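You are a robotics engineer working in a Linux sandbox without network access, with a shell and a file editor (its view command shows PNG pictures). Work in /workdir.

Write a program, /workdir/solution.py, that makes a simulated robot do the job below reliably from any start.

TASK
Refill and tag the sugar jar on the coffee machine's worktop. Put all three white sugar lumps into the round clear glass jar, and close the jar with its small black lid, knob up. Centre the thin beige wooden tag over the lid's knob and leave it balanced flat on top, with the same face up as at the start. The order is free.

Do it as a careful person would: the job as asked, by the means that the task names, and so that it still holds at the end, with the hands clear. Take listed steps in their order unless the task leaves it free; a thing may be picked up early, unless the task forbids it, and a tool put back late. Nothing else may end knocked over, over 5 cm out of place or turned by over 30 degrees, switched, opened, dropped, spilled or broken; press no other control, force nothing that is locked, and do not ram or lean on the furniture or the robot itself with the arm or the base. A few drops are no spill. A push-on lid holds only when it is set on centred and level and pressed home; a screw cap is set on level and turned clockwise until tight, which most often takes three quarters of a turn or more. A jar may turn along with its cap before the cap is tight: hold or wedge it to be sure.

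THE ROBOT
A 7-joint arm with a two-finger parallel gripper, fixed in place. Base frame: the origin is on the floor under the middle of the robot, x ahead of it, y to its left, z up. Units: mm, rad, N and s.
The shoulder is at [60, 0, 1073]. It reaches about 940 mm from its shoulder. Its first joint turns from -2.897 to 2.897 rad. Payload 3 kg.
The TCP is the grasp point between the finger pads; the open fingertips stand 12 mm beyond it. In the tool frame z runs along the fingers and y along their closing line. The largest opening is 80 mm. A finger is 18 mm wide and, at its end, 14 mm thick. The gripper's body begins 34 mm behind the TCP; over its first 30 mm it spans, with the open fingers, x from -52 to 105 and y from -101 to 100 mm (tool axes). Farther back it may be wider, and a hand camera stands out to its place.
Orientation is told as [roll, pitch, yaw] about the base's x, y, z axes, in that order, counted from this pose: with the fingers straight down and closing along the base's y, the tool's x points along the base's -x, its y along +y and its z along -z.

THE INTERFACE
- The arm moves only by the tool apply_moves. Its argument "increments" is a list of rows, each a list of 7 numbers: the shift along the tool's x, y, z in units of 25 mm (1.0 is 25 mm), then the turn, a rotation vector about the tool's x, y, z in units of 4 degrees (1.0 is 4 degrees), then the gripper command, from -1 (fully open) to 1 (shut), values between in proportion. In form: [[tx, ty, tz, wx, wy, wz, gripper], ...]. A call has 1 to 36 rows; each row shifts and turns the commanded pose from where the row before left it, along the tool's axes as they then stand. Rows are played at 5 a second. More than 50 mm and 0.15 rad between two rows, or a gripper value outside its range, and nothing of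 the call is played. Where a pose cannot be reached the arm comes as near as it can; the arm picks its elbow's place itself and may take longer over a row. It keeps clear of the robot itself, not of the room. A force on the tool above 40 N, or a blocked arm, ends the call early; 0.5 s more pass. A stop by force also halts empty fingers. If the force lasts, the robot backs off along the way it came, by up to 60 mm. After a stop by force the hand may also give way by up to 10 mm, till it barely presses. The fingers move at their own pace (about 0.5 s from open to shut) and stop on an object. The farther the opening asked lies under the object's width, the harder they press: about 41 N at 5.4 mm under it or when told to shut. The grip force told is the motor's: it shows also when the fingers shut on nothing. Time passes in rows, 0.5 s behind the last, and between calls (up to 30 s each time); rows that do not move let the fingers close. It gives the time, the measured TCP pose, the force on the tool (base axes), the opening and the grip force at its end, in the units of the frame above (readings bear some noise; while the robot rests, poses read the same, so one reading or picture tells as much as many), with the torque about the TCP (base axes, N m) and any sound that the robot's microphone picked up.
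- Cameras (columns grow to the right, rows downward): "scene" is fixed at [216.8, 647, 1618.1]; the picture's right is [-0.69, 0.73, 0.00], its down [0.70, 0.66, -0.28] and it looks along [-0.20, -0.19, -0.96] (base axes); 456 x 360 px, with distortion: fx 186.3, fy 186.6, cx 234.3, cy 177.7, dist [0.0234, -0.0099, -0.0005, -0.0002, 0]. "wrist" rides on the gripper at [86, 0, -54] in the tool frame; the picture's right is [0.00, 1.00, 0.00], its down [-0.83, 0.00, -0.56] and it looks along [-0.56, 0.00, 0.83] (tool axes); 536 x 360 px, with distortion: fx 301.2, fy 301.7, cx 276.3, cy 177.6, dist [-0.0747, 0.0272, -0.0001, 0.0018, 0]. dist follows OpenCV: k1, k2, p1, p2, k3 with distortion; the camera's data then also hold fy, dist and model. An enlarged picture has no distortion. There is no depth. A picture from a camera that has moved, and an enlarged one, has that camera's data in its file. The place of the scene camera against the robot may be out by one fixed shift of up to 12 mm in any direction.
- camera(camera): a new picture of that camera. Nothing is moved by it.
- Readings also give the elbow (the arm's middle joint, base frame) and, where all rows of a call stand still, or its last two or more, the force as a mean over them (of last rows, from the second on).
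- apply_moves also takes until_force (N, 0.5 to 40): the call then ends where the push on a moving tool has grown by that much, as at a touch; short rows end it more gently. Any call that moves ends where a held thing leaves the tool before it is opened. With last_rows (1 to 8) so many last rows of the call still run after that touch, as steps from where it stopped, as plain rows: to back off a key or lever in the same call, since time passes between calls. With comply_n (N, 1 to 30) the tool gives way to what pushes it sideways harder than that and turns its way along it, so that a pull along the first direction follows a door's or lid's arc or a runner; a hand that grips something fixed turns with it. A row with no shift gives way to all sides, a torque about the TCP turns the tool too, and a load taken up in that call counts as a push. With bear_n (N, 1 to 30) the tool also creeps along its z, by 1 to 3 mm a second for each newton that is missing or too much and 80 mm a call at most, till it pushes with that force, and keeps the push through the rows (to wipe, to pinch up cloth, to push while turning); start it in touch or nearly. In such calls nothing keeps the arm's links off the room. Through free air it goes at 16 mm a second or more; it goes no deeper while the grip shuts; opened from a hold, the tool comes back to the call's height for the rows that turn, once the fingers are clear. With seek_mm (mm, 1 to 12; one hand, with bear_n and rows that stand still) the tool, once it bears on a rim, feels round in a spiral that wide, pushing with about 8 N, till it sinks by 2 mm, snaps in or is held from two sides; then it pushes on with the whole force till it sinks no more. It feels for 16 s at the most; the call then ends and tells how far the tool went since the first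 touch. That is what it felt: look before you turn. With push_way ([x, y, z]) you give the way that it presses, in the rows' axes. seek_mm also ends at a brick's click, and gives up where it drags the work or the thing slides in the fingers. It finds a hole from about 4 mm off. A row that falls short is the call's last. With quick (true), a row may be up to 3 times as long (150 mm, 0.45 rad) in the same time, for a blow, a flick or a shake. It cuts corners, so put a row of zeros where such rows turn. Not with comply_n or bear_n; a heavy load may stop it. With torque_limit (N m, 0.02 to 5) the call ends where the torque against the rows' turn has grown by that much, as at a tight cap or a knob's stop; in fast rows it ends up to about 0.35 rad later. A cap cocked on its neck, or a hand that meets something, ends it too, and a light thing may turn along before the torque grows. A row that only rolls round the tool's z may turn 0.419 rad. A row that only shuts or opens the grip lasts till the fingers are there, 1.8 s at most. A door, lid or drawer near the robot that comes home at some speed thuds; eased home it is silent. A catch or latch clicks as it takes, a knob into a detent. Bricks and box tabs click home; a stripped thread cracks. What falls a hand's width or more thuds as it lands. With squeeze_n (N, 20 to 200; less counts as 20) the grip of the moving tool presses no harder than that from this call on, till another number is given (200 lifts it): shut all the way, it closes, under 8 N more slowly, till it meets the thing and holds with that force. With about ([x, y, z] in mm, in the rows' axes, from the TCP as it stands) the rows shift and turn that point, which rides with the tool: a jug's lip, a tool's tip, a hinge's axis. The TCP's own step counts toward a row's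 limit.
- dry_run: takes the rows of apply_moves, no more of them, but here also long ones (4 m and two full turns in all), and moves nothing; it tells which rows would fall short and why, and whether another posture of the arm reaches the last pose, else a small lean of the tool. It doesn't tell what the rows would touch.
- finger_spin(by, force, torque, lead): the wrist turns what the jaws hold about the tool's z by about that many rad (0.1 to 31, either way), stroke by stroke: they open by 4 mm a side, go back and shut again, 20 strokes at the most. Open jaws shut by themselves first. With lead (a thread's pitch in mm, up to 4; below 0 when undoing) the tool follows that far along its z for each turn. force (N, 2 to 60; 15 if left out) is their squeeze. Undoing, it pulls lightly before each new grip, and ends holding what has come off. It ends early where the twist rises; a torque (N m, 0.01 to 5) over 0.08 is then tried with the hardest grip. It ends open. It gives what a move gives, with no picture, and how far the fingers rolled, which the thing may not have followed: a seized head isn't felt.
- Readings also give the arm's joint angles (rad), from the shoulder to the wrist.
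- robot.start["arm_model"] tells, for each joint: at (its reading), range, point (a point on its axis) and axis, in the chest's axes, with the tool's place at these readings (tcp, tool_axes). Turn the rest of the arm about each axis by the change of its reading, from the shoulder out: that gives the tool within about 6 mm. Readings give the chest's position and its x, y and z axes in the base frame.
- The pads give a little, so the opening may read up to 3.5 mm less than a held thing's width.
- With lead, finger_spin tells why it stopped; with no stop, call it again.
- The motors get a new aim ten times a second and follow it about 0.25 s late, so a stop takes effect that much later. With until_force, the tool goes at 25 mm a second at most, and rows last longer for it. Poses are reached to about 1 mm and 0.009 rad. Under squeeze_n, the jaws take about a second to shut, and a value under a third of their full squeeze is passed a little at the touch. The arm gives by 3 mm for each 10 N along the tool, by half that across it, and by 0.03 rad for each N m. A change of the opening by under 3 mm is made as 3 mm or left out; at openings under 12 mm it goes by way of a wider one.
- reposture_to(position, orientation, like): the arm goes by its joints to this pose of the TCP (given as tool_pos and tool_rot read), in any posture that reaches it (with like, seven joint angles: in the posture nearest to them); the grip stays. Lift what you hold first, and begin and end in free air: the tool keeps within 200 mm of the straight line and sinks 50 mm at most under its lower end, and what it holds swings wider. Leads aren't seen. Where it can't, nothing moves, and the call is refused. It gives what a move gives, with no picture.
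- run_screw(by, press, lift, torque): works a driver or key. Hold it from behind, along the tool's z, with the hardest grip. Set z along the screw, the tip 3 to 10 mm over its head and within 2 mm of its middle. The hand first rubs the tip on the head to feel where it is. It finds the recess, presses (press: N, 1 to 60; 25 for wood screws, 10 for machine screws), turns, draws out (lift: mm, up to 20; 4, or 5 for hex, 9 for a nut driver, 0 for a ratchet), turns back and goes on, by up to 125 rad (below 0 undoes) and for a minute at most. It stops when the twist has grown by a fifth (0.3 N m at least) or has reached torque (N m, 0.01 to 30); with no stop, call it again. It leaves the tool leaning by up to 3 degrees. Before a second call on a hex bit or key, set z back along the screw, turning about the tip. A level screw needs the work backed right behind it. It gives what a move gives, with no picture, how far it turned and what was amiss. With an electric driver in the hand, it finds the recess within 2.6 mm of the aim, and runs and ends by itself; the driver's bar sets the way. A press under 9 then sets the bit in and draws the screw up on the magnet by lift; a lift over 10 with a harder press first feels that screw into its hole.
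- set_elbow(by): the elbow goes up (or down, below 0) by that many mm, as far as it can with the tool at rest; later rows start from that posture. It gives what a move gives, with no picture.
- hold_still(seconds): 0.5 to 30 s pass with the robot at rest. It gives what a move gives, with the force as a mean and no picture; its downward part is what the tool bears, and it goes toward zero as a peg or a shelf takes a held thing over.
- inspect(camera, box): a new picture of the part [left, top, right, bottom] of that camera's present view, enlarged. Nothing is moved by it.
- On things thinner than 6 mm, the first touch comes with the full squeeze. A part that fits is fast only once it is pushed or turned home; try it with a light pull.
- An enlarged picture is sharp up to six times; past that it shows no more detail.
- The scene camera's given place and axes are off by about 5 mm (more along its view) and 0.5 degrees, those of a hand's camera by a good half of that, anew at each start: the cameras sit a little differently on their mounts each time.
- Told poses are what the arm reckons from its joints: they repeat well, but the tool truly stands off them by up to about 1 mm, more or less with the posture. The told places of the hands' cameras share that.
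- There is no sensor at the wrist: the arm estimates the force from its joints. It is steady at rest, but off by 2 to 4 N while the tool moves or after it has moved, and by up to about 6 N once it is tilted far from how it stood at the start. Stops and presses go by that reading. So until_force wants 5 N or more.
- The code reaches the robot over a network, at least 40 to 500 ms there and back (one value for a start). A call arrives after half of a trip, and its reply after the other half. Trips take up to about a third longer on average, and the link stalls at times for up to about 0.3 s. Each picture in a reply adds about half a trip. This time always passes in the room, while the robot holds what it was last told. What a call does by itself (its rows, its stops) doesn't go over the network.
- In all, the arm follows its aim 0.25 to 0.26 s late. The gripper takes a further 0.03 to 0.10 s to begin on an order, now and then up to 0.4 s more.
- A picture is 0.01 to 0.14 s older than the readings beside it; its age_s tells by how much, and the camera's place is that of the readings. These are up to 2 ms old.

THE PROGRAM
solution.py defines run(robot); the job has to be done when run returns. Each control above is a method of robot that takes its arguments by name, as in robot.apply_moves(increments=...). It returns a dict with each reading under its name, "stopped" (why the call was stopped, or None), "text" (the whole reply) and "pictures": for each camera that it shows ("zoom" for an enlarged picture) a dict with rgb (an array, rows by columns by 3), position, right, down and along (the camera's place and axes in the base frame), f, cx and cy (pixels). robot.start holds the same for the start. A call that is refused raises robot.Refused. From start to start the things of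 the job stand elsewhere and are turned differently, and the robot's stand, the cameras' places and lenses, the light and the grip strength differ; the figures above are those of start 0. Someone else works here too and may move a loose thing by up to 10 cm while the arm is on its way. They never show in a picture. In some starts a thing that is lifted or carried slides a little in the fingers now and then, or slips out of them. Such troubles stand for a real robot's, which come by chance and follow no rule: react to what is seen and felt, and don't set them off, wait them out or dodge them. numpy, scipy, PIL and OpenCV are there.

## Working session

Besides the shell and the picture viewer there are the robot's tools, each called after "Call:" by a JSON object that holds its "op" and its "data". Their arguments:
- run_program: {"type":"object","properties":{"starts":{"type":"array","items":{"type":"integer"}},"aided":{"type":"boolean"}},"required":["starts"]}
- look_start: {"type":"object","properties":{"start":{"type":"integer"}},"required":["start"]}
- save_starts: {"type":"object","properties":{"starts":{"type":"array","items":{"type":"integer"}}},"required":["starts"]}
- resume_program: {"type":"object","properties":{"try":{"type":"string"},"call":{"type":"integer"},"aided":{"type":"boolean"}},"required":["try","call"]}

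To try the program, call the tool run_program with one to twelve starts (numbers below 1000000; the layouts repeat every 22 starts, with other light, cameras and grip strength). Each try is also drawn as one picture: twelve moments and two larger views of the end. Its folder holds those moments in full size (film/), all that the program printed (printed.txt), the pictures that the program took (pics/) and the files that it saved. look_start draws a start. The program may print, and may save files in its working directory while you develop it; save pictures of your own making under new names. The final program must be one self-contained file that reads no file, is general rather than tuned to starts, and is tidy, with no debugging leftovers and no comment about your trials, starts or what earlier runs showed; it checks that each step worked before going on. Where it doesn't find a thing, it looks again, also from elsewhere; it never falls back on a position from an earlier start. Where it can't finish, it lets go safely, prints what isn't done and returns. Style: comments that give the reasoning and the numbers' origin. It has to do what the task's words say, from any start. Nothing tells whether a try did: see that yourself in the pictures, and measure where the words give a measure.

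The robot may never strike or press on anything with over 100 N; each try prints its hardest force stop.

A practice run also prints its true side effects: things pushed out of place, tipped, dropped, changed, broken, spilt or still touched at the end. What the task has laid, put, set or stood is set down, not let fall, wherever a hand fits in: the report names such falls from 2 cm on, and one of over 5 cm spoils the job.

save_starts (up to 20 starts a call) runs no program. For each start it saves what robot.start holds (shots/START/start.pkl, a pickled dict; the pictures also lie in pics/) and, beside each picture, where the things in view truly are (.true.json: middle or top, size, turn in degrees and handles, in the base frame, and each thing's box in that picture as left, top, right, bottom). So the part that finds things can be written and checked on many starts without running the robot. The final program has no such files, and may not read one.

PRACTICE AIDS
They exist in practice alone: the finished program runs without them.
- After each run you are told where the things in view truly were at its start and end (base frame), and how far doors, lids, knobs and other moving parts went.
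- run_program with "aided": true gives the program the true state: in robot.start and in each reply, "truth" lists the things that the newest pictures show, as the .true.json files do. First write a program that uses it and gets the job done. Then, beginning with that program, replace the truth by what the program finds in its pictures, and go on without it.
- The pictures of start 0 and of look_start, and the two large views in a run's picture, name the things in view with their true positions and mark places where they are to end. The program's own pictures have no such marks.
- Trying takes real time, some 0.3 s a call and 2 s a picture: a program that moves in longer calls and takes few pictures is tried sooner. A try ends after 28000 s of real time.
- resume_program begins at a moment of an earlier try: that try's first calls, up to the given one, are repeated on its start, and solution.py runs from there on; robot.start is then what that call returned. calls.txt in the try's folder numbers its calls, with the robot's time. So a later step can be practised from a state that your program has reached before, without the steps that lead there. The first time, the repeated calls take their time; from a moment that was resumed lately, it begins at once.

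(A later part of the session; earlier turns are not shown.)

Call:
{"op": "run_program", "data": {"starts": [153,22]}}

```text
start 153: the program ran to its end; ended at 478 s after 236 calls; force stops 0; side effects: none; picture: runs/048_start153/film.png
truly, at the start (base frame, mm): sugar lump middle [412.0, 286.0, 921.0], turned -131.0 degrees; sugar lump jar middle [301.0, 628.0, 962.0], turned -3.0 degrees; sugar lump middle [563.0, 474.0, 921.0], turned -171.0 degrees; sugar jar lid middle [608.0, 311.0, 941.0], turned -45.0 degrees; wooden jar tag middle [513.0, 379.0, 917.0], turned -154.0 degrees; brew button middle [418.0, 517.0, 1114.0], slid to -0.0 (shut 0.0, open 3.0); brewer pod lid middle [475.0, 546.0, 1190.0], turned to -0.0 degrees (shut 0.0, open 85.0); brewer cup size dial middle [550.0, 511.0, 1119.0], turned to 0.0 degrees (shut 0.0, open 90.0); pod coffee brewer middle [537.0, 608.0, 1043.0], turned -45.0 degrees; cork coaster middle [608.0, 311.0, 919.0], turned -45.0 degrees; coffee mug middle [590.0, 639.0, 1457.0], turned -43.0 degrees
truly, at the end (base frame, mm): sugar lump middle [316.0, 649.0, 929.0], turned -56.0 degrees; sugar lump jar middle [301.0, 628.0, 962.0], turned -3.0 degrees; sugar lump middle [302.0, 627.0, 927.0], turned -173.0 degrees; sugar lump middle [281.0, 632.0, 929.0], turned -171.0 degrees; sugar jar lid middle [301.0, 628.0, 1022.0], turned -90.0 degrees; wooden jar tag middle [300.0, 627.0, 1042.0], turned -112.0 degrees; brew button middle [418.0, 517.0, 1114.0], slid to -0.0 (shut 0.0, open 3.0); brewer pod lid middle [475.0, 546.0, 1190.0], turned to -0.0 degrees (shut 0.0, open 85.0); brewer cup size dial middle [550.0, 511.0, 1119.0], turned to 0.0 degrees (shut 0.0, open 90.0); pod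 coffee brewer middle [537.0, 608.0, 1043.0], turned -45.0 degrees
truly, parts that move: brew button slides from 0 (shut) to 3 (open) mm: -0 at the start, -0 to -0 on the way, -0 at the end; brewer pod lid turns from 0 (shut) to 85 (open) degrees: -0 at the start, -0 to -0 on the way, -0 at the end; brewer cup size dial turns from 0 (shut) to 90 (open) degrees: 0 at the start, 0 to 0 on the way, 0 at the end; range front left knob turns from 0 (shut) to 270 (open) degrees: 0 at the start, 0 to 0 on the way, 0 at the end; coffee corner cupboard right door turns from 0 (shut) to 100 (open) degrees: 0 at the start, 0 to 0 on the way, 0 at the end; range back left knob turns from 0 (shut) to 270 (open) degrees: 0 at the start, 0 to 0 on the way, 0 at the end

start 22: the program ran to its end; ended at 418 s after 229 calls; force stops 0; side effects: none; picture: runs/048_start22/film.png
truly, at the start (base frame, mm): sugar lump middle [228.0, 568.0, 921.0], turned 118.0 degrees; sugar lump jar middle [274.0, 669.0, 962.0], turned -162.0 degrees; sugar lump middle [496.0, 404.0, 921.0], turned -25.0 degrees; sugar lump middle [536.0, 177.0, 921.0], turned -48.0 degrees; sugar jar lid middle [608.0, 311.0, 941.0], turned -45.0 degrees; wooden jar tag middle [456.0, 330.0, 917.0], turned -105.0 degrees; brew button middle [418.0, 517.0, 1114.0], slid to -0.0 (shut 0.0, open 3.0); brewer pod lid middle [475.0, 546.0, 1190.0], turned to -0.0 degrees (shut 0.0, open 85.0); pod coffee brewer middle [537.0, 608.0, 1043.0], turned -45.0 degrees
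truly, at the end (base frame, mm): sugar lump middle [271.0, 665.0, 927.0], turned 135.0 degrees; sugar lump jar middle [275.0, 669.0, 962.0], turned -162.0 degrees; sugar lump middle [269.0, 664.0, 939.0], turned -45.0 degrees; sugar lump middle [282.0, 678.0, 927.0], turned -39.0 degrees; sugar jar lid middle [275.0, 670.0, 1022.0], turned -45.0 degrees; wooden jar tag middle [274.0, 669.0, 1042.0], turned -135.0 degrees; brew button middle [418.0, 517.0, 1114.0], slid to -0.0 (shut 0.0, open 3.0); brewer pod lid middle [475.0, 546.0, 1190.0], turned to -0.0 degrees (shut 0.0, open 85.0); brewer cup size dial middle [550.0, 511.0, 1119.0], turned to 0.0 degrees (shut 0.0, open 90.0); pod coffee brewer middle [537.0, 608.0, 1043.0], turned -45.0 degrees
truly, parts that move: brew button slides from 0 (shut) to 3 (open) mm: -0 at the start, -0 to -0 on the way, -0 at the end; brewer pod lid turns from 0 (shut) to 85 (open) degrees: -0 at the start, -0 to -0 on the way, -0 at the end; brewer cup size dial turns from 0 (shut) to 90 (open) degrees: 0 at the start, 0 to 0 on the way, 0 at the end; coffee corner cupboard right door turns from 0 (shut) to 100 (open) degrees: 0 at the start, 0 to 0 on the way, 0 at the end
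```

```bash
cd /workdir && cp -r src src_v12
```

```text
(no output)
```

Call:
{"op": "run_program", "data": {"starts": [156,157,158,159,160,161,162,163,164,165,166,167]}}

```text
start 156: the program ran to its end; ended at 440 s after 229 calls; force stops 0; side effects: none; picture: runs/049_start156/film.png
truly, at the start (base frame, mm): sugar lump middle [597.0, 5.0, 921.0], turned -9.0 degrees; sugar lump jar middle [575.0, 201.0, 962.0], turned 4.0 degrees; sugar lump middle [548.0, -21.0, 921.0], turned 45.0 degrees; sugar lump middle [763.0, -150.0, 921.0], turned 70.0 degrees; sugar jar lid middle [650.0, -260.0, 941.0], turned -90.0 degrees; wooden jar tag middle [500.0, -149.0, 917.0], turned -82.0 degrees; brew button middle [661.0, 20.0, 1114.0], slid to -0.0 (shut 0.0, open 3.0); brewer pod lid middle [722.0, 0.0, 1190.0], turned to -0.0 degrees (shut 0.0, open 85.0); pod coffee brewer middle [810.0, 0.0, 1043.0], turned -90.0 degrees
truly, at the end (base frame, mm): sugar lump middle [550.0, 207.0, 927.0], turned -18.0 degrees; sugar lump jar middle [576.0, 201.0, 962.0], turned 5.0 degrees; sugar lump middle [565.0, 201.0, 927.0], turned -16.0 degrees; sugar lump middle [572.0, 177.0, 927.0], turned 16.0 degrees; sugar jar lid middle [575.0, 201.0, 1022.0], turned -80.0 degrees; wooden jar tag middle [575.0, 201.0, 1042.0], turned 179.0 degrees; brew button middle [661.0, 20.0, 1114.0], slid to -0.0 (shut 0.0, open 3.0); brewer pod lid middle [722.0, 0.0, 1190.0], turned to -0.0 degrees (shut 0.0, open 85.0); brewer cup size dial middle [750.0, -78.0, 1119.0], turned to 0.0 degrees (shut 0.0, open 90.0); pod coffee brewer middle [810.0, 0.0, 1043.0], turned -90.0 degrees
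truly, parts that move: brew button slides from 0 (shut) to 3 (open) mm: -0 at the start, -0 to -0 on the way, -0 at the end; brewer pod lid turns from 0 (shut) to 85 (open) degrees: -0 at the start, -0 to -0 on the way, -0 at the end; brewer cup size dial turns from 0 (shut) to 90 (open) degrees: 0 at the start, 0 to 0 on the way, 0 at the end; range front left knob turns from 0 (shut) to 270 (open) degrees: 0 at the start, 0 to 0 on the way, 0 at the end; coffee corner cupboard right door turns from 0 (shut) to 100 (open) degrees: 0 at the start, 0 to 0 on the way, 0 at the end

start 157: the program ran to its end; ended at 398 s after 232 calls; force stops 0; side effects: none; picture: runs/049_start157/film.png
truly, at the start (base frame, mm): sugar lump middle [404.0, 672.0, 921.0], turned -46.0 degrees; sugar lump jar middle [347.0, 507.0, 962.0], turned 57.0 degrees; sugar lump middle [479.0, 334.0, 921.0], turned 117.0 degrees; sugar lump middle [460.0, 289.0, 921.0], turned 74.0 degrees; sugar jar lid middle [679.0, 311.0, 941.0], turned -45.0 degrees; wooden jar tag middle [547.0, 244.0, 917.0], turned -180.0 degrees; brew button middle [489.0, 517.0, 1114.0], slid to -0.0 (shut 0.0, open 3.0); brewer pod lid middle [546.0, 546.0, 1190.0], turned to -0.0 degrees (shut 0.0, open 85.0); pod coffee brewer middle [608.0, 608.0, 1043.0], turned -45.0 degrees
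truly, at the end (base frame, mm): sugar lump middle [347.0, 508.0, 927.0], turned -44.0 degrees; sugar lump jar middle [348.0, 507.0, 962.0], turned 58.0 degrees; sugar lump middle [341.0, 506.0, 939.0], turned 136.0 degrees; sugar lump middle [345.0, 484.0, 927.0], turned -41.0 degrees; sugar jar lid middle [348.0, 507.0, 1022.0], turned -45.0 degrees; wooden jar tag middle [348.0, 507.0, 1042.0], turned 45.0 degrees; brew button middle [489.0, 517.0, 1114.0], slid to -0.0 (shut 0.0, open 3.0); brewer pod lid middle [546.0, 546.0, 1190.0], turned to -0.0 degrees (shut 0.0, open 85.0); brewer cup size dial middle [621.0, 511.0, 1119.0], turned to 0.0 degrees (shut 0.0, open 90.0); pod coffee brewer middle [608.0, 608.0, 1043.0], turned -45.0 degrees
truly, parts that move: brew button slides from 0 (shut) to 3 (open) mm: -0 at the start, -0 to -0 on the way, -0 at the end; brewer pod lid turns from 0 (shut) to 85 (open) degrees: -0 at the start, -0 to -0 on the way, -0 at the end; brewer cup size dial turns from 0 (shut) to 90 (open) degrees: 0 at the start, 0 to 0 on the way, 0 at the end; coffee corner cupboard right door turns from 0 (shut) to 100 (open) degrees: 0 at the start, 0 to 0 on the way, 0 at the end; range back left knob turns from 0 (shut) to 270 (open) degrees: 0 at the start, 0 to 0 on the way, 0 at the end

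start 158: the program ran to its end; ended at 464 s after 267 calls; force stops 0; side effects: none; picture: runs/049_start158/film.png
truly, at the start (base frame, mm): sugar lump middle [583.0, 496.0, 921.0], turned -12.0 degrees; sugar lump jar middle [269.0, 595.0, 962.0], turned -173.0 degrees; sugar lump middle [426.0, 651.0, 921.0], turned 39.0 degrees; sugar lump middle [487.0, 424.0, 921.0], turned -154.0 degrees; sugar jar lid middle [679.0, 382.0, 941.0], turned -45.0 degrees; wooden jar tag middle [593.0, 322.0, 917.0], turned -28.0 degrees; brew button middle [489.0, 588.0, 1114.0], slid to -0.0 (shut 0.0, open 3.0); brewer pod lid middle [546.0, 616.0, 1190.0], turned to -0.0 degrees (shut 0.0, open 85.0); brewer cup size dial middle [621.0, 581.0, 1119.0], turned to 0.0 degrees (shut 0.0, open 90.0); cork coaster middle [679.0, 382.0, 919.0], turned -45.0 degrees; pod coffee brewer middle [608.0, 679.0, 1043.0], turned -45.0 degrees
truly, at the end (base frame, mm): sugar lump middle [258.0, 574.0, 941.0], turned -89.0 degrees; sugar lump jar middle [269.0, 595.0, 962.0], turned -173.0 degrees; sugar lump middle [276.0, 601.0, 927.0], turned 134.0 degrees; sugar lump middle [259.0, 575.0, 927.0], turned 159.0 degrees; sugar jar lid middle [269.0, 595.0, 1022.0], turned -45.0 degrees; wooden jar tag middle [268.0, 594.0, 1042.0], turned -135.0 degrees; brew button middle [489.0, 588.0, 1114.0], slid to -0.0 (shut 0.0, open 3.0); brewer pod lid middle [546.0, 616.0, 1190.0], turned to -0.0 degrees (shut 0.0, open 85.0); brewer cup size dial middle [621.0, 581.0, 1119.0], turned to 0.0 degrees (shut 0.0, open 90.0); pod coffee brewer middle [608.0, 679.0, 1043.0], turned -45.0 degrees
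truly, parts that move: brew button slides from 0 (shut) to 3 (open) mm: -0 at the start, -0 to -0 on the way, -0 at the end; brewer pod lid turns from 0 (shut) to 85 (open) degrees: -0 at the start, -0 to -0 on the way, -0 at the end; brewer cup size dial turns from 0 (shut) to 90 (open) degrees: 0 at the start, 0 to 0 on the way, 0 at the end
Setback: the arm stopped in row 11: the held thing left the tool; the commanded pose is now the measured one.

start 159: the program ran to its end; ended at 582 s after 294 calls; force stops 0; side effects: none; picture: runs/049_start159/film.png
truly, at the start (base frame, mm): sugar lump middle [480.0, 377.0, 921.0], turned 99.0 degrees; sugar lump jar middle [270.0, 618.0, 962.0], turned -43.0 degrees; sugar lump middle [538.0, 368.0, 921.0], turned -172.0 degrees; sugar lump middle [423.0, 626.0, 921.0], turned 18.0 degrees; sugar jar lid middle [679.0, 382.0, 941.0], turned -45.0 degrees; wooden jar tag middle [573.0, 446.0, 917.0], turned -46.0 degrees; brew button middle [489.0, 588.0, 1114.0], slid to -0.0 (shut 0.0, open 3.0); brewer pod lid middle [546.0, 616.0, 1190.0], turned to -0.0 degrees (shut 0.0, open 85.0)
truly, at the end (base frame, mm): sugar lump middle [261.0, 618.0, 927.0], turned -24.0 degrees; sugar lump jar middle [270.0, 619.0, 962.0], turned -42.0 degrees; sugar lump middle [287.0, 610.0, 929.0], turned -51.0 degrees; sugar lump middle [275.0, 631.0, 927.0], turned -143.0 degrees; sugar jar lid middle [270.0, 619.0, 1022.0], turned -44.0 degrees; wooden jar tag middle [269.0, 619.0, 1042.0], turned -136.0 degrees; brew button middle [489.0, 588.0, 1114.0], slid to -0.0 (shut 0.0, open 3.0); brewer pod lid middle [546.0, 616.0, 1190.0], turned to -0.0 degrees (shut 0.0, open 85.0); brewer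 cup size dial middle [621.0, 581.0, 1119.0], turned to 0.0 degrees (shut 0.0, open 90.0); pod coffee brewer middle [608.0, 679.0, 1043.0], turned -45.0 degrees
truly, parts that move: brew button slides from 0 (shut) to 3 (open) mm: -0 at the start, -0 to -0 on the way, -0 at the end; brewer pod lid turns from 0 (shut) to 85 (open) degrees: -0 at the start, -0 to -0 on the way, -0 at the end; brewer cup size dial turns from 0 (shut) to 90 (open) degrees: 0 at the start, 0 to 0 on the way, 0 at the end; coffee corner cupboard right door turns from 0 (shut) to 100 (open) degrees: 0 at the start, 0 to 0 on the way, 0 at the end; range front left knob turns from 0 (shut) to 270 (open) degrees: 0 at the start, 0 to 0 on the way, 0 at the end
Setback: the tag is no longer where it was.
Setback: the arm stopped in row 11: the held thing left the tool; the commanded pose is now the measured one.

start 160: the program ran to its end; ended at 619 s after 316 calls; force stops 0; side effects: none; picture: runs/049_start160/film.png
truly, at the start (base frame, mm): sugar lump middle [360.0, 315.0, 921.0], turned -40.0 degrees; sugar lump jar middle [621.0, 441.0, 962.0], turned 27.0 degrees; sugar lump middle [682.0, 385.0, 921.0], turned -135.0 degrees; sugar lump middle [519.0, 252.0, 921.0], turned -81.0 degrees; sugar jar lid middle [856.0, 64.0, 941.0], turned -45.0 degrees; wooden jar tag middle [687.0, 141.0, 917.0], turned -21.0 degrees; brew button middle [666.0, 270.0, 1114.0], slid to -0.0 (shut 0.0, open 3.0); brewer pod lid middle [723.0, 298.0, 1190.0], turned to -0.0 degrees (shut 0.0, open 85.0); brewer cup size dial middle [797.0, 263.0, 1119.0], turned to 0.0 degrees (shut 0.0, open 90.0); pod coffee brewer middle [785.0, 361.0, 1043.0], turned -45.0 degrees
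truly, at the end (base frame, mm): sugar lump middle [605.0, 497.0, 929.0], turned 163.0 degrees; sugar lump jar middle [609.0, 477.0, 962.0], turned 29.0 degrees; sugar lump middle [590.0, 459.0, 929.0], turned 155.0 degrees; sugar lump middle [589.0, 481.0, 927.0], turned -87.0 degrees; sugar jar lid middle [609.0, 477.0, 1022.0], turned -45.0 degrees; wooden jar tag middle [609.0, 477.0, 1042.0], turned 45.0 degrees; brew button middle [666.0, 270.0, 1114.0], slid to -0.0 (shut 0.0, open 3.0); brewer pod lid middle [723.0, 298.0, 1190.0], turned to -0.0 degrees (shut 0.0, open 85.0); brewer cup size dial middle [797.0, 263.0, 1119.0], turned to 0.0 degrees (shut 0.0, open 90.0); pod coffee brewer middle [785.0, 361.0, 1043.0], turned -45.0 degrees
truly, parts that move: brew button slides from 0 (shut) to 3 (open) mm: -0 at the start, -0 to -0 on the way, -0 at the end; brewer pod lid turns from 0 (shut) to 85 (open) degrees: -0 at the start, -0 to -0 on the way, -0 at the end; brewer cup size dial turns from 0 (shut) to 90 (open) degrees: 0 at the start, 0 to 0 on the way, 0 at the end; coffee corner cupboard left door turns from 0 (shut) to 100 (open) degrees: 0 at the start, 0 to 0 on the way, 0 at the end; range front left knob turns from 0 (shut) to 270 (open) degrees: 0 at the start, 0 to 0 on the way, 0 at the end; coffee corner cupboard right door turns from 0 (shut) to 100 (open) degrees: 0 at the start, 0 to 0 on the way, 0 at the end
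Setback: the hand's way is no longer clear.

start 161: the program ran to its end; ended at 413 s after 233 calls; force stops 0; side effects: none; picture: runs/049_start161/film.png
truly, at the start (base frame, mm): sugar lump middle [341.0, 617.0, 921.0], turned -73.0 degrees; sugar lump jar middle [263.0, 675.0, 962.0], turned 24.0 degrees; sugar lump middle [531.0, 510.0, 921.0], turned 86.0 degrees; sugar lump middle [434.0, 532.0, 921.0], turned 94.0 degrees; sugar jar lid middle [643.0, 417.0, 941.0], turned -45.0 degrees; wooden jar tag middle [497.0, 332.0, 917.0], turned -64.0 degrees; brewer pod lid middle [510.0, 652.0, 1190.0], turned to -0.0 degrees (shut 0.0, open 85.0)
truly, at the end (base frame, mm): sugar lump middle [252.0, 678.0, 927.0], turned -126.0 degrees; sugar lump jar middle [262.0, 676.0, 962.0], turned 25.0 degrees; sugar lump middle [260.0, 700.0, 929.0], turned -77.0 degrees; sugar lump middle [271.0, 666.0, 929.0], turned 96.0 degrees; sugar jar lid middle [262.0, 676.0, 1022.0], turned -45.0 degrees; wooden jar tag middle [262.0, 675.0, 1042.0], turned -135.0 degrees; brew button middle [453.0, 623.0, 1114.0], slid to -0.0 (shut 0.0, open 3.0); brewer pod lid middle [510.0, 652.0, 1190.0], turned to -0.0 degrees (shut 0.0, open 85.0); brewer cup size dial middle [585.0, 617.0, 1119.0], turned to 0.0 degrees (shut 0.0, open 90.0); pod coffee brewer middle [572.0, 714.0, 1043.0], turned -45.0 degrees
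truly, parts that move: brewer pod lid turns from 0 (shut) to 85 (open) degrees: -0 at the start, -0 to -0 on the way, -0 at the end; brew button slides from 0 (shut) to 3 (open) mm: -0 at the start, -0 to -0 on the way, -0 at the end; brewer cup size dial turns from 0 (shut) to 90 (open) degrees: 0 at the start, 0 to 0 on the way, 0 at the end; coffee corner cupboard left door turns from 0 (shut) to 100 (open) degrees: 0 at the start, 0 to 0 on the way, 0 at the end; range front left knob turns from 0 (shut) to 270 (open) degrees: 0 at the start, 0 to 0 on the way, 0 at the end; range back left knob turns from 0 (shut) to 270 (open) degrees: 0 at the start, 0 to 0 on the way, 0 at the end; coffee corner cupboard right door turns from 0 (shut) to 100 (open) degrees: 0 at the start, 0 to 0 on the way, 0 at the end

start 162: the program ran to its end; ended at 494 s after 236 calls; force stops 0; side effects: none; picture: runs/049_start162/film.png
truly, at the start (base frame, mm): sugar lump middle [148.0, 519.0, 921.0], turned 179.0 degrees; sugar lump jar middle [231.0, 663.0, 962.0], turned 30.0 degrees; sugar lump middle [113.0, 501.0, 921.0], turned 37.0 degrees; sugar lump middle [525.0, 471.0, 921.0], turned 112.0 degrees; sugar jar lid middle [502.0, 346.0, 941.0], turned -45.0 degrees; wooden jar tag middle [351.0, 381.0, 917.0], turned -150.0 degrees; brew button middle [312.0, 552.0, 1114.0], slid to -0.0 (shut 0.0, open 3.0); brewer pod lid middle [369.0, 581.0, 1190.0], turned to -0.0 degrees (shut 0.0, open 85.0)
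truly, at the end (base frame, mm): sugar lump middle [232.0, 686.0, 927.0], turned 173.0 degrees; sugar lump jar middle [231.0, 663.0, 962.0], turned 30.0 degrees; sugar lump middle [247.0, 662.0, 929.0], turned 127.0 degrees; sugar lump middle [223.0, 643.0, 927.0], turned -49.0 degrees; sugar jar lid middle [230.0, 664.0, 1022.0], turned -112.0 degrees; wooden jar tag middle [229.0, 663.0, 1042.0], turned 0.0 degrees; brew button middle [312.0, 552.0, 1114.0], slid to -0.0 (shut 0.0, open 3.0); brewer pod lid middle [369.0, 581.0, 1190.0], turned to -0.0 degrees (shut 0.0, open 85.0); brewer cup size dial middle [444.0, 546.0, 1119.0], turned to 0.0 degrees (shut 0.0, open 90.0); pod coffee brewer middle [431.0, 643.0, 1043.0], turned -45.0 degrees
truly, parts that move: brew button slides from 0 (shut) to 3 (open) mm: -0 at the start, -0 to -0 on the way, -0 at the end; brewer pod lid turns from 0 (shut) to 85 (open) degrees: -0 at the start, -0 to -0 on the way, -0 at the end; brewer cup size dial turns from 0 (shut) to 90 (open) degrees: 0 at the start, 0 to 0 on the way, 0 at the end; coffee corner cupboard left door turns from 0 (shut) to 100 (open) degrees: 0 at the start, 0 to 0 on the way, 0 at the end; range front left knob turns from 0 (shut) to 270 (open) degrees: 0 at the start, 0 to 0 on the way, 0 at the end; range back left knob turns from 0 (shut) to 270 (open) degrees: 0 at the start, 0 to 0 on the way, 0 at the end

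start 163: the program ran to its end; ended at 476 s after 233 calls; force stops 0; side effects: none; picture: runs/049_start163/film.png
truly, at the start (base frame, mm): sugar lump middle [418.0, 407.0, 921.0], turned -74.0 degrees; sugar lump jar middle [332.0, 750.0, 962.0], turned -150.0 degrees; sugar lump middle [388.0, 446.0, 921.0], turned -21.0 degrees; sugar lump middle [610.0, 477.0, 921.0], turned -177.0 degrees; sugar jar lid middle [679.0, 382.0, 941.0], turned -45.0 degrees; wooden jar tag middle [565.0, 337.0, 917.0], turned 103.0 degrees
truly, at the end (base frame, mm): sugar lump middle [305.0, 750.0, 929.0], turned 79.0 degrees; sugar lump jar middle [332.0, 749.0, 962.0], turned -150.0 degrees; sugar lump middle [358.0, 744.0, 929.0], turned -125.0 degrees; sugar lump middle [326.0, 745.0, 929.0], turned 10.0 degrees; sugar jar lid middle [331.0, 748.0, 1022.0], turned -45.0 degrees; wooden jar tag middle [330.0, 749.0, 1042.0], turned 45.0 degrees; brew button middle [489.0, 588.0, 1114.0], slid to -0.0 (shut 0.0, open 3.0); brewer pod lid middle [546.0, 616.0, 1190.0], turned to -0.0 degrees (shut 0.0, open 85.0); brewer cup size dial middle [621.0, 581.0, 1119.0], turned to 0.0 degrees (shut 0.0, open 90.0); pod coffee brewer middle [608.0, 679.0, 1043.0], turned -45.0 degrees
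truly, parts that move: brewer pod lid turns from 0 (shut) to 85 (open) degrees: -0 at the start, -0 to -0 on the way, -0 at the end; brewer cup size dial turns from 0 (shut) to 90 (open) degrees: 0 at the start, 0 to 0 on the way, 0 at the end; brew button slides from 0 (shut) to 3 (open) mm: -0 at the start, -0 to -0 on the way, -0 at the end; range front left knob turns from 0 (shut) to 270 (open) degrees: 0 at the start, 0 to 0 on the way, 0 at the end; coffee corner cupboard right door turns from 0 (shut) to 100 (open) degrees: 0 at the start, 0 to 0 on the way, 0 at the end

start 164: the program ran to its end; ended at 409 s after 220 calls; force stops 0; side effects: none; picture: runs/049_start164/film.png
truly, at the start (base frame, mm): sugar lump middle [373.0, 758.0, 921.0], turned 82.0 degrees; sugar lump jar middle [303.0, 622.0, 962.0], turned 174.0 degrees; sugar lump middle [405.0, 552.0, 921.0], turned -29.0 degrees; sugar lump middle [437.0, 450.0, 921.0], turned 69.0 degrees; sugar jar lid middle [679.0, 382.0, 941.0], turned -45.0 degrees; wooden jar tag middle [539.0, 316.0, 917.0], turned 125.0 degrees; brew button middle [489.0, 588.0, 1114.0], slid to -0.0 (shut 0.0, open 3.0)
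truly, at the end (base frame, mm): sugar lump middle [314.0, 599.0, 927.0], turned -180.0 degrees; sugar lump jar middle [303.0, 622.0, 962.0], turned 175.0 degrees; sugar lump middle [323.0, 634.0, 927.0], turned 140.0 degrees; sugar lump middle [304.0, 621.0, 927.0], turned 45.0 degrees; sugar jar lid middle [303.0, 621.0, 1022.0], turned -45.0 degrees; wooden jar tag middle [303.0, 621.0, 1042.0], turned 45.0 degrees; brew button middle [489.0, 588.0, 1114.0], slid to -0.0 (shut 0.0, open 3.0); brewer pod lid middle [546.0, 617.0, 1190.0], turned to -0.0 degrees (shut 0.0, open 85.0); brewer cup size dial middle [620.0, 582.0, 1119.0], turned to 0.0 degrees (shut 0.0, open 90.0); pod coffee brewer middle [608.0, 679.0, 1043.0], turned -45.0 degrees
truly, parts that move: brew button slides from 0 (shut) to 3 (open) mm: -0 at the start, -0 to -0 on the way, -0 at the end; brewer pod lid turns from 0 (shut) to 85 (open) degrees: -0 at the start, -0 to -0 on the way, -0 at the end; brewer cup size dial turns from 0 (shut) to 90 (open) degrees: 0 at the start, 0 to 0 on the way, 0 at the end; coffee corner cupboard left door turns from 0 (shut) to 100 (open) degrees: 0 at the start, 0 to 0 on the way, 0 at the end; coffee corner cupboard right door turns from 0 (shut) to 100 (open) degrees: 0 at the start, 0 to 0 on the way, 0 at the end

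start 165: the program ran to its end; ended at 443 s after 233 calls; force stops 0; side effects: none; picture: runs/049_start165/film.png
truly, at the start (base frame, mm): sugar lump middle [156.0, 595.0, 921.0], turned 103.0 degrees; sugar lump jar middle [360.0, 448.0, 962.0], turned 97.0 degrees; sugar lump middle [419.0, 670.0, 921.0], turned -136.0 degrees; sugar lump middle [231.0, 526.0, 921.0], turned 33.0 degrees; sugar jar lid middle [643.0, 346.0, 941.0], turned -45.0 degrees; wooden jar tag middle [513.0, 295.0, 917.0], turned -92.0 degrees; brew button middle [453.0, 552.0, 1114.0], slid to -0.0 (shut 0.0, open 3.0); brewer pod lid middle [510.0, 581.0, 1190.0], turned to -0.0 degrees (shut 0.0, open 85.0); brewer cup size dial middle [585.0, 546.0, 1119.0], turned to 0.0 degrees (shut 0.0, open 90.0); cork coaster middle [643.0, 346.0, 919.0], turned -45.0 degrees
truly, at the end (base frame, mm): sugar lump middle [359.0, 448.0, 927.0], turned 135.0 degrees; sugar lump jar middle [359.0, 448.0, 962.0], turned 96.0 degrees; sugar lump middle [378.0, 441.0, 929.0], turned 0.0 degrees; sugar lump middle [333.0, 439.0, 927.0], turned 110.0 degrees; sugar jar lid middle [359.0, 448.0, 1022.0], turned -45.0 degrees; wooden jar tag middle [359.0, 448.0, 1042.0], turned -134.0 degrees; brew button middle [453.0, 552.0, 1114.0], slid to -0.0 (shut 0.0, open 3.0); brewer pod lid middle [510.0, 581.0, 1190.0], turned to -0.0 degrees (shut 0.0, open 85.0); brewer cup size dial middle [585.0, 546.0, 1119.0], turned to 0.0 degrees (shut 0.0, open 90.0); pod coffee brewer middle [573.0, 643.0, 1043.0], turned -45.0 degrees
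truly, parts that move: brew button slides from 0 (shut) to 3 (open) mm: -0 at the start, -0 to -0 on the way, -0 at the end; brewer pod lid turns from 0 (shut) to 85 (open) degrees: -0 at the start, -0 to -0 on the way, -0 at the end; brewer cup size dial turns from 0 (shut) to 90 (open) degrees: 0 at the start, 0 to 0 on the way, 0 at the end; coffee corner cupboard left door turns from 0 (shut) to 100 (open) degrees: 0 at the start, 0 to 0 on the way, 0 at the end

start 166: the program ran to its end; ended at 401 s after 235 calls; force stops 0; side effects: none; picture: runs/049_start166/film.png
truly, at the start (base frame, mm): sugar lump middle [351.0, 623.0, 921.0], turned -31.0 degrees; sugar lump jar middle [212.0, 578.0, 962.0], turned -58.0 degrees; sugar lump middle [426.0, 335.0, 921.0], turned -37.0 degrees; sugar lump middle [409.0, 647.0, 921.0], turned -13.0 degrees; sugar jar lid middle [643.0, 346.0, 941.0], turned -45.0 degrees; wooden jar tag middle [546.0, 417.0, 917.0], turned -174.0 degrees; brewer pod lid middle [510.0, 581.0, 1190.0], turned to -0.0 degrees (shut 0.0, open 85.0)
truly, at the end (base frame, mm): sugar lump middle [227.0, 597.0, 927.0], turned 55.0 degrees; sugar lump jar middle [213.0, 579.0, 962.0], turned -59.0 degrees; sugar lump middle [218.0, 580.0, 929.0], turned -20.0 degrees; sugar lump middle [210.0, 566.0, 929.0], turned 150.0 degrees; sugar jar lid middle [213.0, 580.0, 1022.0], turned -45.0 degrees; wooden jar tag middle [212.0, 579.0, 1042.0], turned -135.0 degrees; brew button middle [453.0, 552.0, 1114.0], slid to -0.0 (shut 0.0, open 3.0); brewer pod lid middle [510.0, 581.0, 1190.0], turned to -0.0 degrees (shut 0.0, open 85.0); brewer cup size dial middle [585.0, 546.0, 1119.0], turned to 0.0 degrees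 (shut 0.0, open 90.0); pod coffee brewer middle [573.0, 643.0, 1043.0], turned -45.0 degrees
truly, parts that move: brewer pod lid turns from 0 (shut) to 85 (open) degrees: -0 at the start, -0 to -0 on the way, -0 at the end; brew button slides from 0 (shut) to 3 (open) mm: -0 at the start, -0 to -0 on the way, -0 at the end; brewer cup size dial turns from 0 (shut) to 90 (open) degrees: 0 at the start, 0 to 0 on the way, 0 at the end; coffee corner cupboard right door turns from 0 (shut) to 100 (open) degrees: 0 at the start, 0 to 0 on the way, 0 at the end

start 167: the program ran to its end; ended at 402 s after 231 calls; force stops 0; side effects: none; picture: runs/049_start167/film.png
truly, at the start (base frame, mm): sugar lump jar middle [260.0, 618.0, 962.0], turned 110.0 degrees; sugar lump middle [424.0, 462.0, 921.0], turned -131.0 degrees; sugar lump middle [608.0, 512.0, 921.0], turned -148.0 degrees; sugar jar lid middle [608.0, 382.0, 941.0], turned -45.0 degrees; wooden jar tag middle [427.0, 345.0, 917.0], turned 117.0 degrees; brewer pod lid middle [475.0, 616.0, 1190.0], turned to -0.0 degrees (shut 0.0, open 85.0); brewer cup size dial middle [550.0, 581.0, 1119.0], turned to 0.0 degrees (shut 0.0, open 90.0)
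truly, at the end (base frame, mm): sugar lump middle [247.0, 605.0, 927.0], turned 123.0 degrees; sugar lump jar middle [260.0, 618.0, 962.0], turned 111.0 degrees; sugar lump middle [265.0, 622.0, 927.0], turned -135.0 degrees; sugar lump middle [263.0, 595.0, 929.0], turned -70.0 degrees; sugar jar lid middle [261.0, 619.0, 1022.0], turned -45.0 degrees; wooden jar tag middle [261.0, 619.0, 1042.0], turned 45.0 degrees; brew button middle [418.0, 588.0, 1114.0], slid to -0.0 (shut 0.0, open 3.0); brewer pod lid middle [475.0, 616.0, 1190.0], turned to -0.0 degrees (shut 0.0, open 85.0); brewer cup size dial middle [550.0, 581.0, 1119.0], turned to 0.0 degrees (shut 0.0, open 90.0); pod coffee brewer middle [537.0, 679.0, 1043.0], turned -45.0 degrees
truly, parts that move: brewer pod lid turns from 0 (shut) to 85 (open) degrees: -0 at the start, -0 to -0 on the way, -0 at the end; brewer cup size dial turns from 0 (shut) to 90 (open) degrees: 0 at the start, 0 to 0 on the way, 0 at the end; brew button slides from 0 (shut) to 3 (open) mm: -0 at the start, -0 to -0 on the way, -0 at the end; range front left knob turns from 0 (shut) to 270 (open) degrees: 0 at the start, 0 to 0 on the way, 0 at the end; range back left knob turns from 0 (shut) to 270 (open) degrees: 0 at the start, 0 to 0 on the way, 0 at the end; coffee corner cupboard right door turns from 0 (shut) to 100 (open) degrees: 0 at the start, 0 to 0 on the way, 0 at the end
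```

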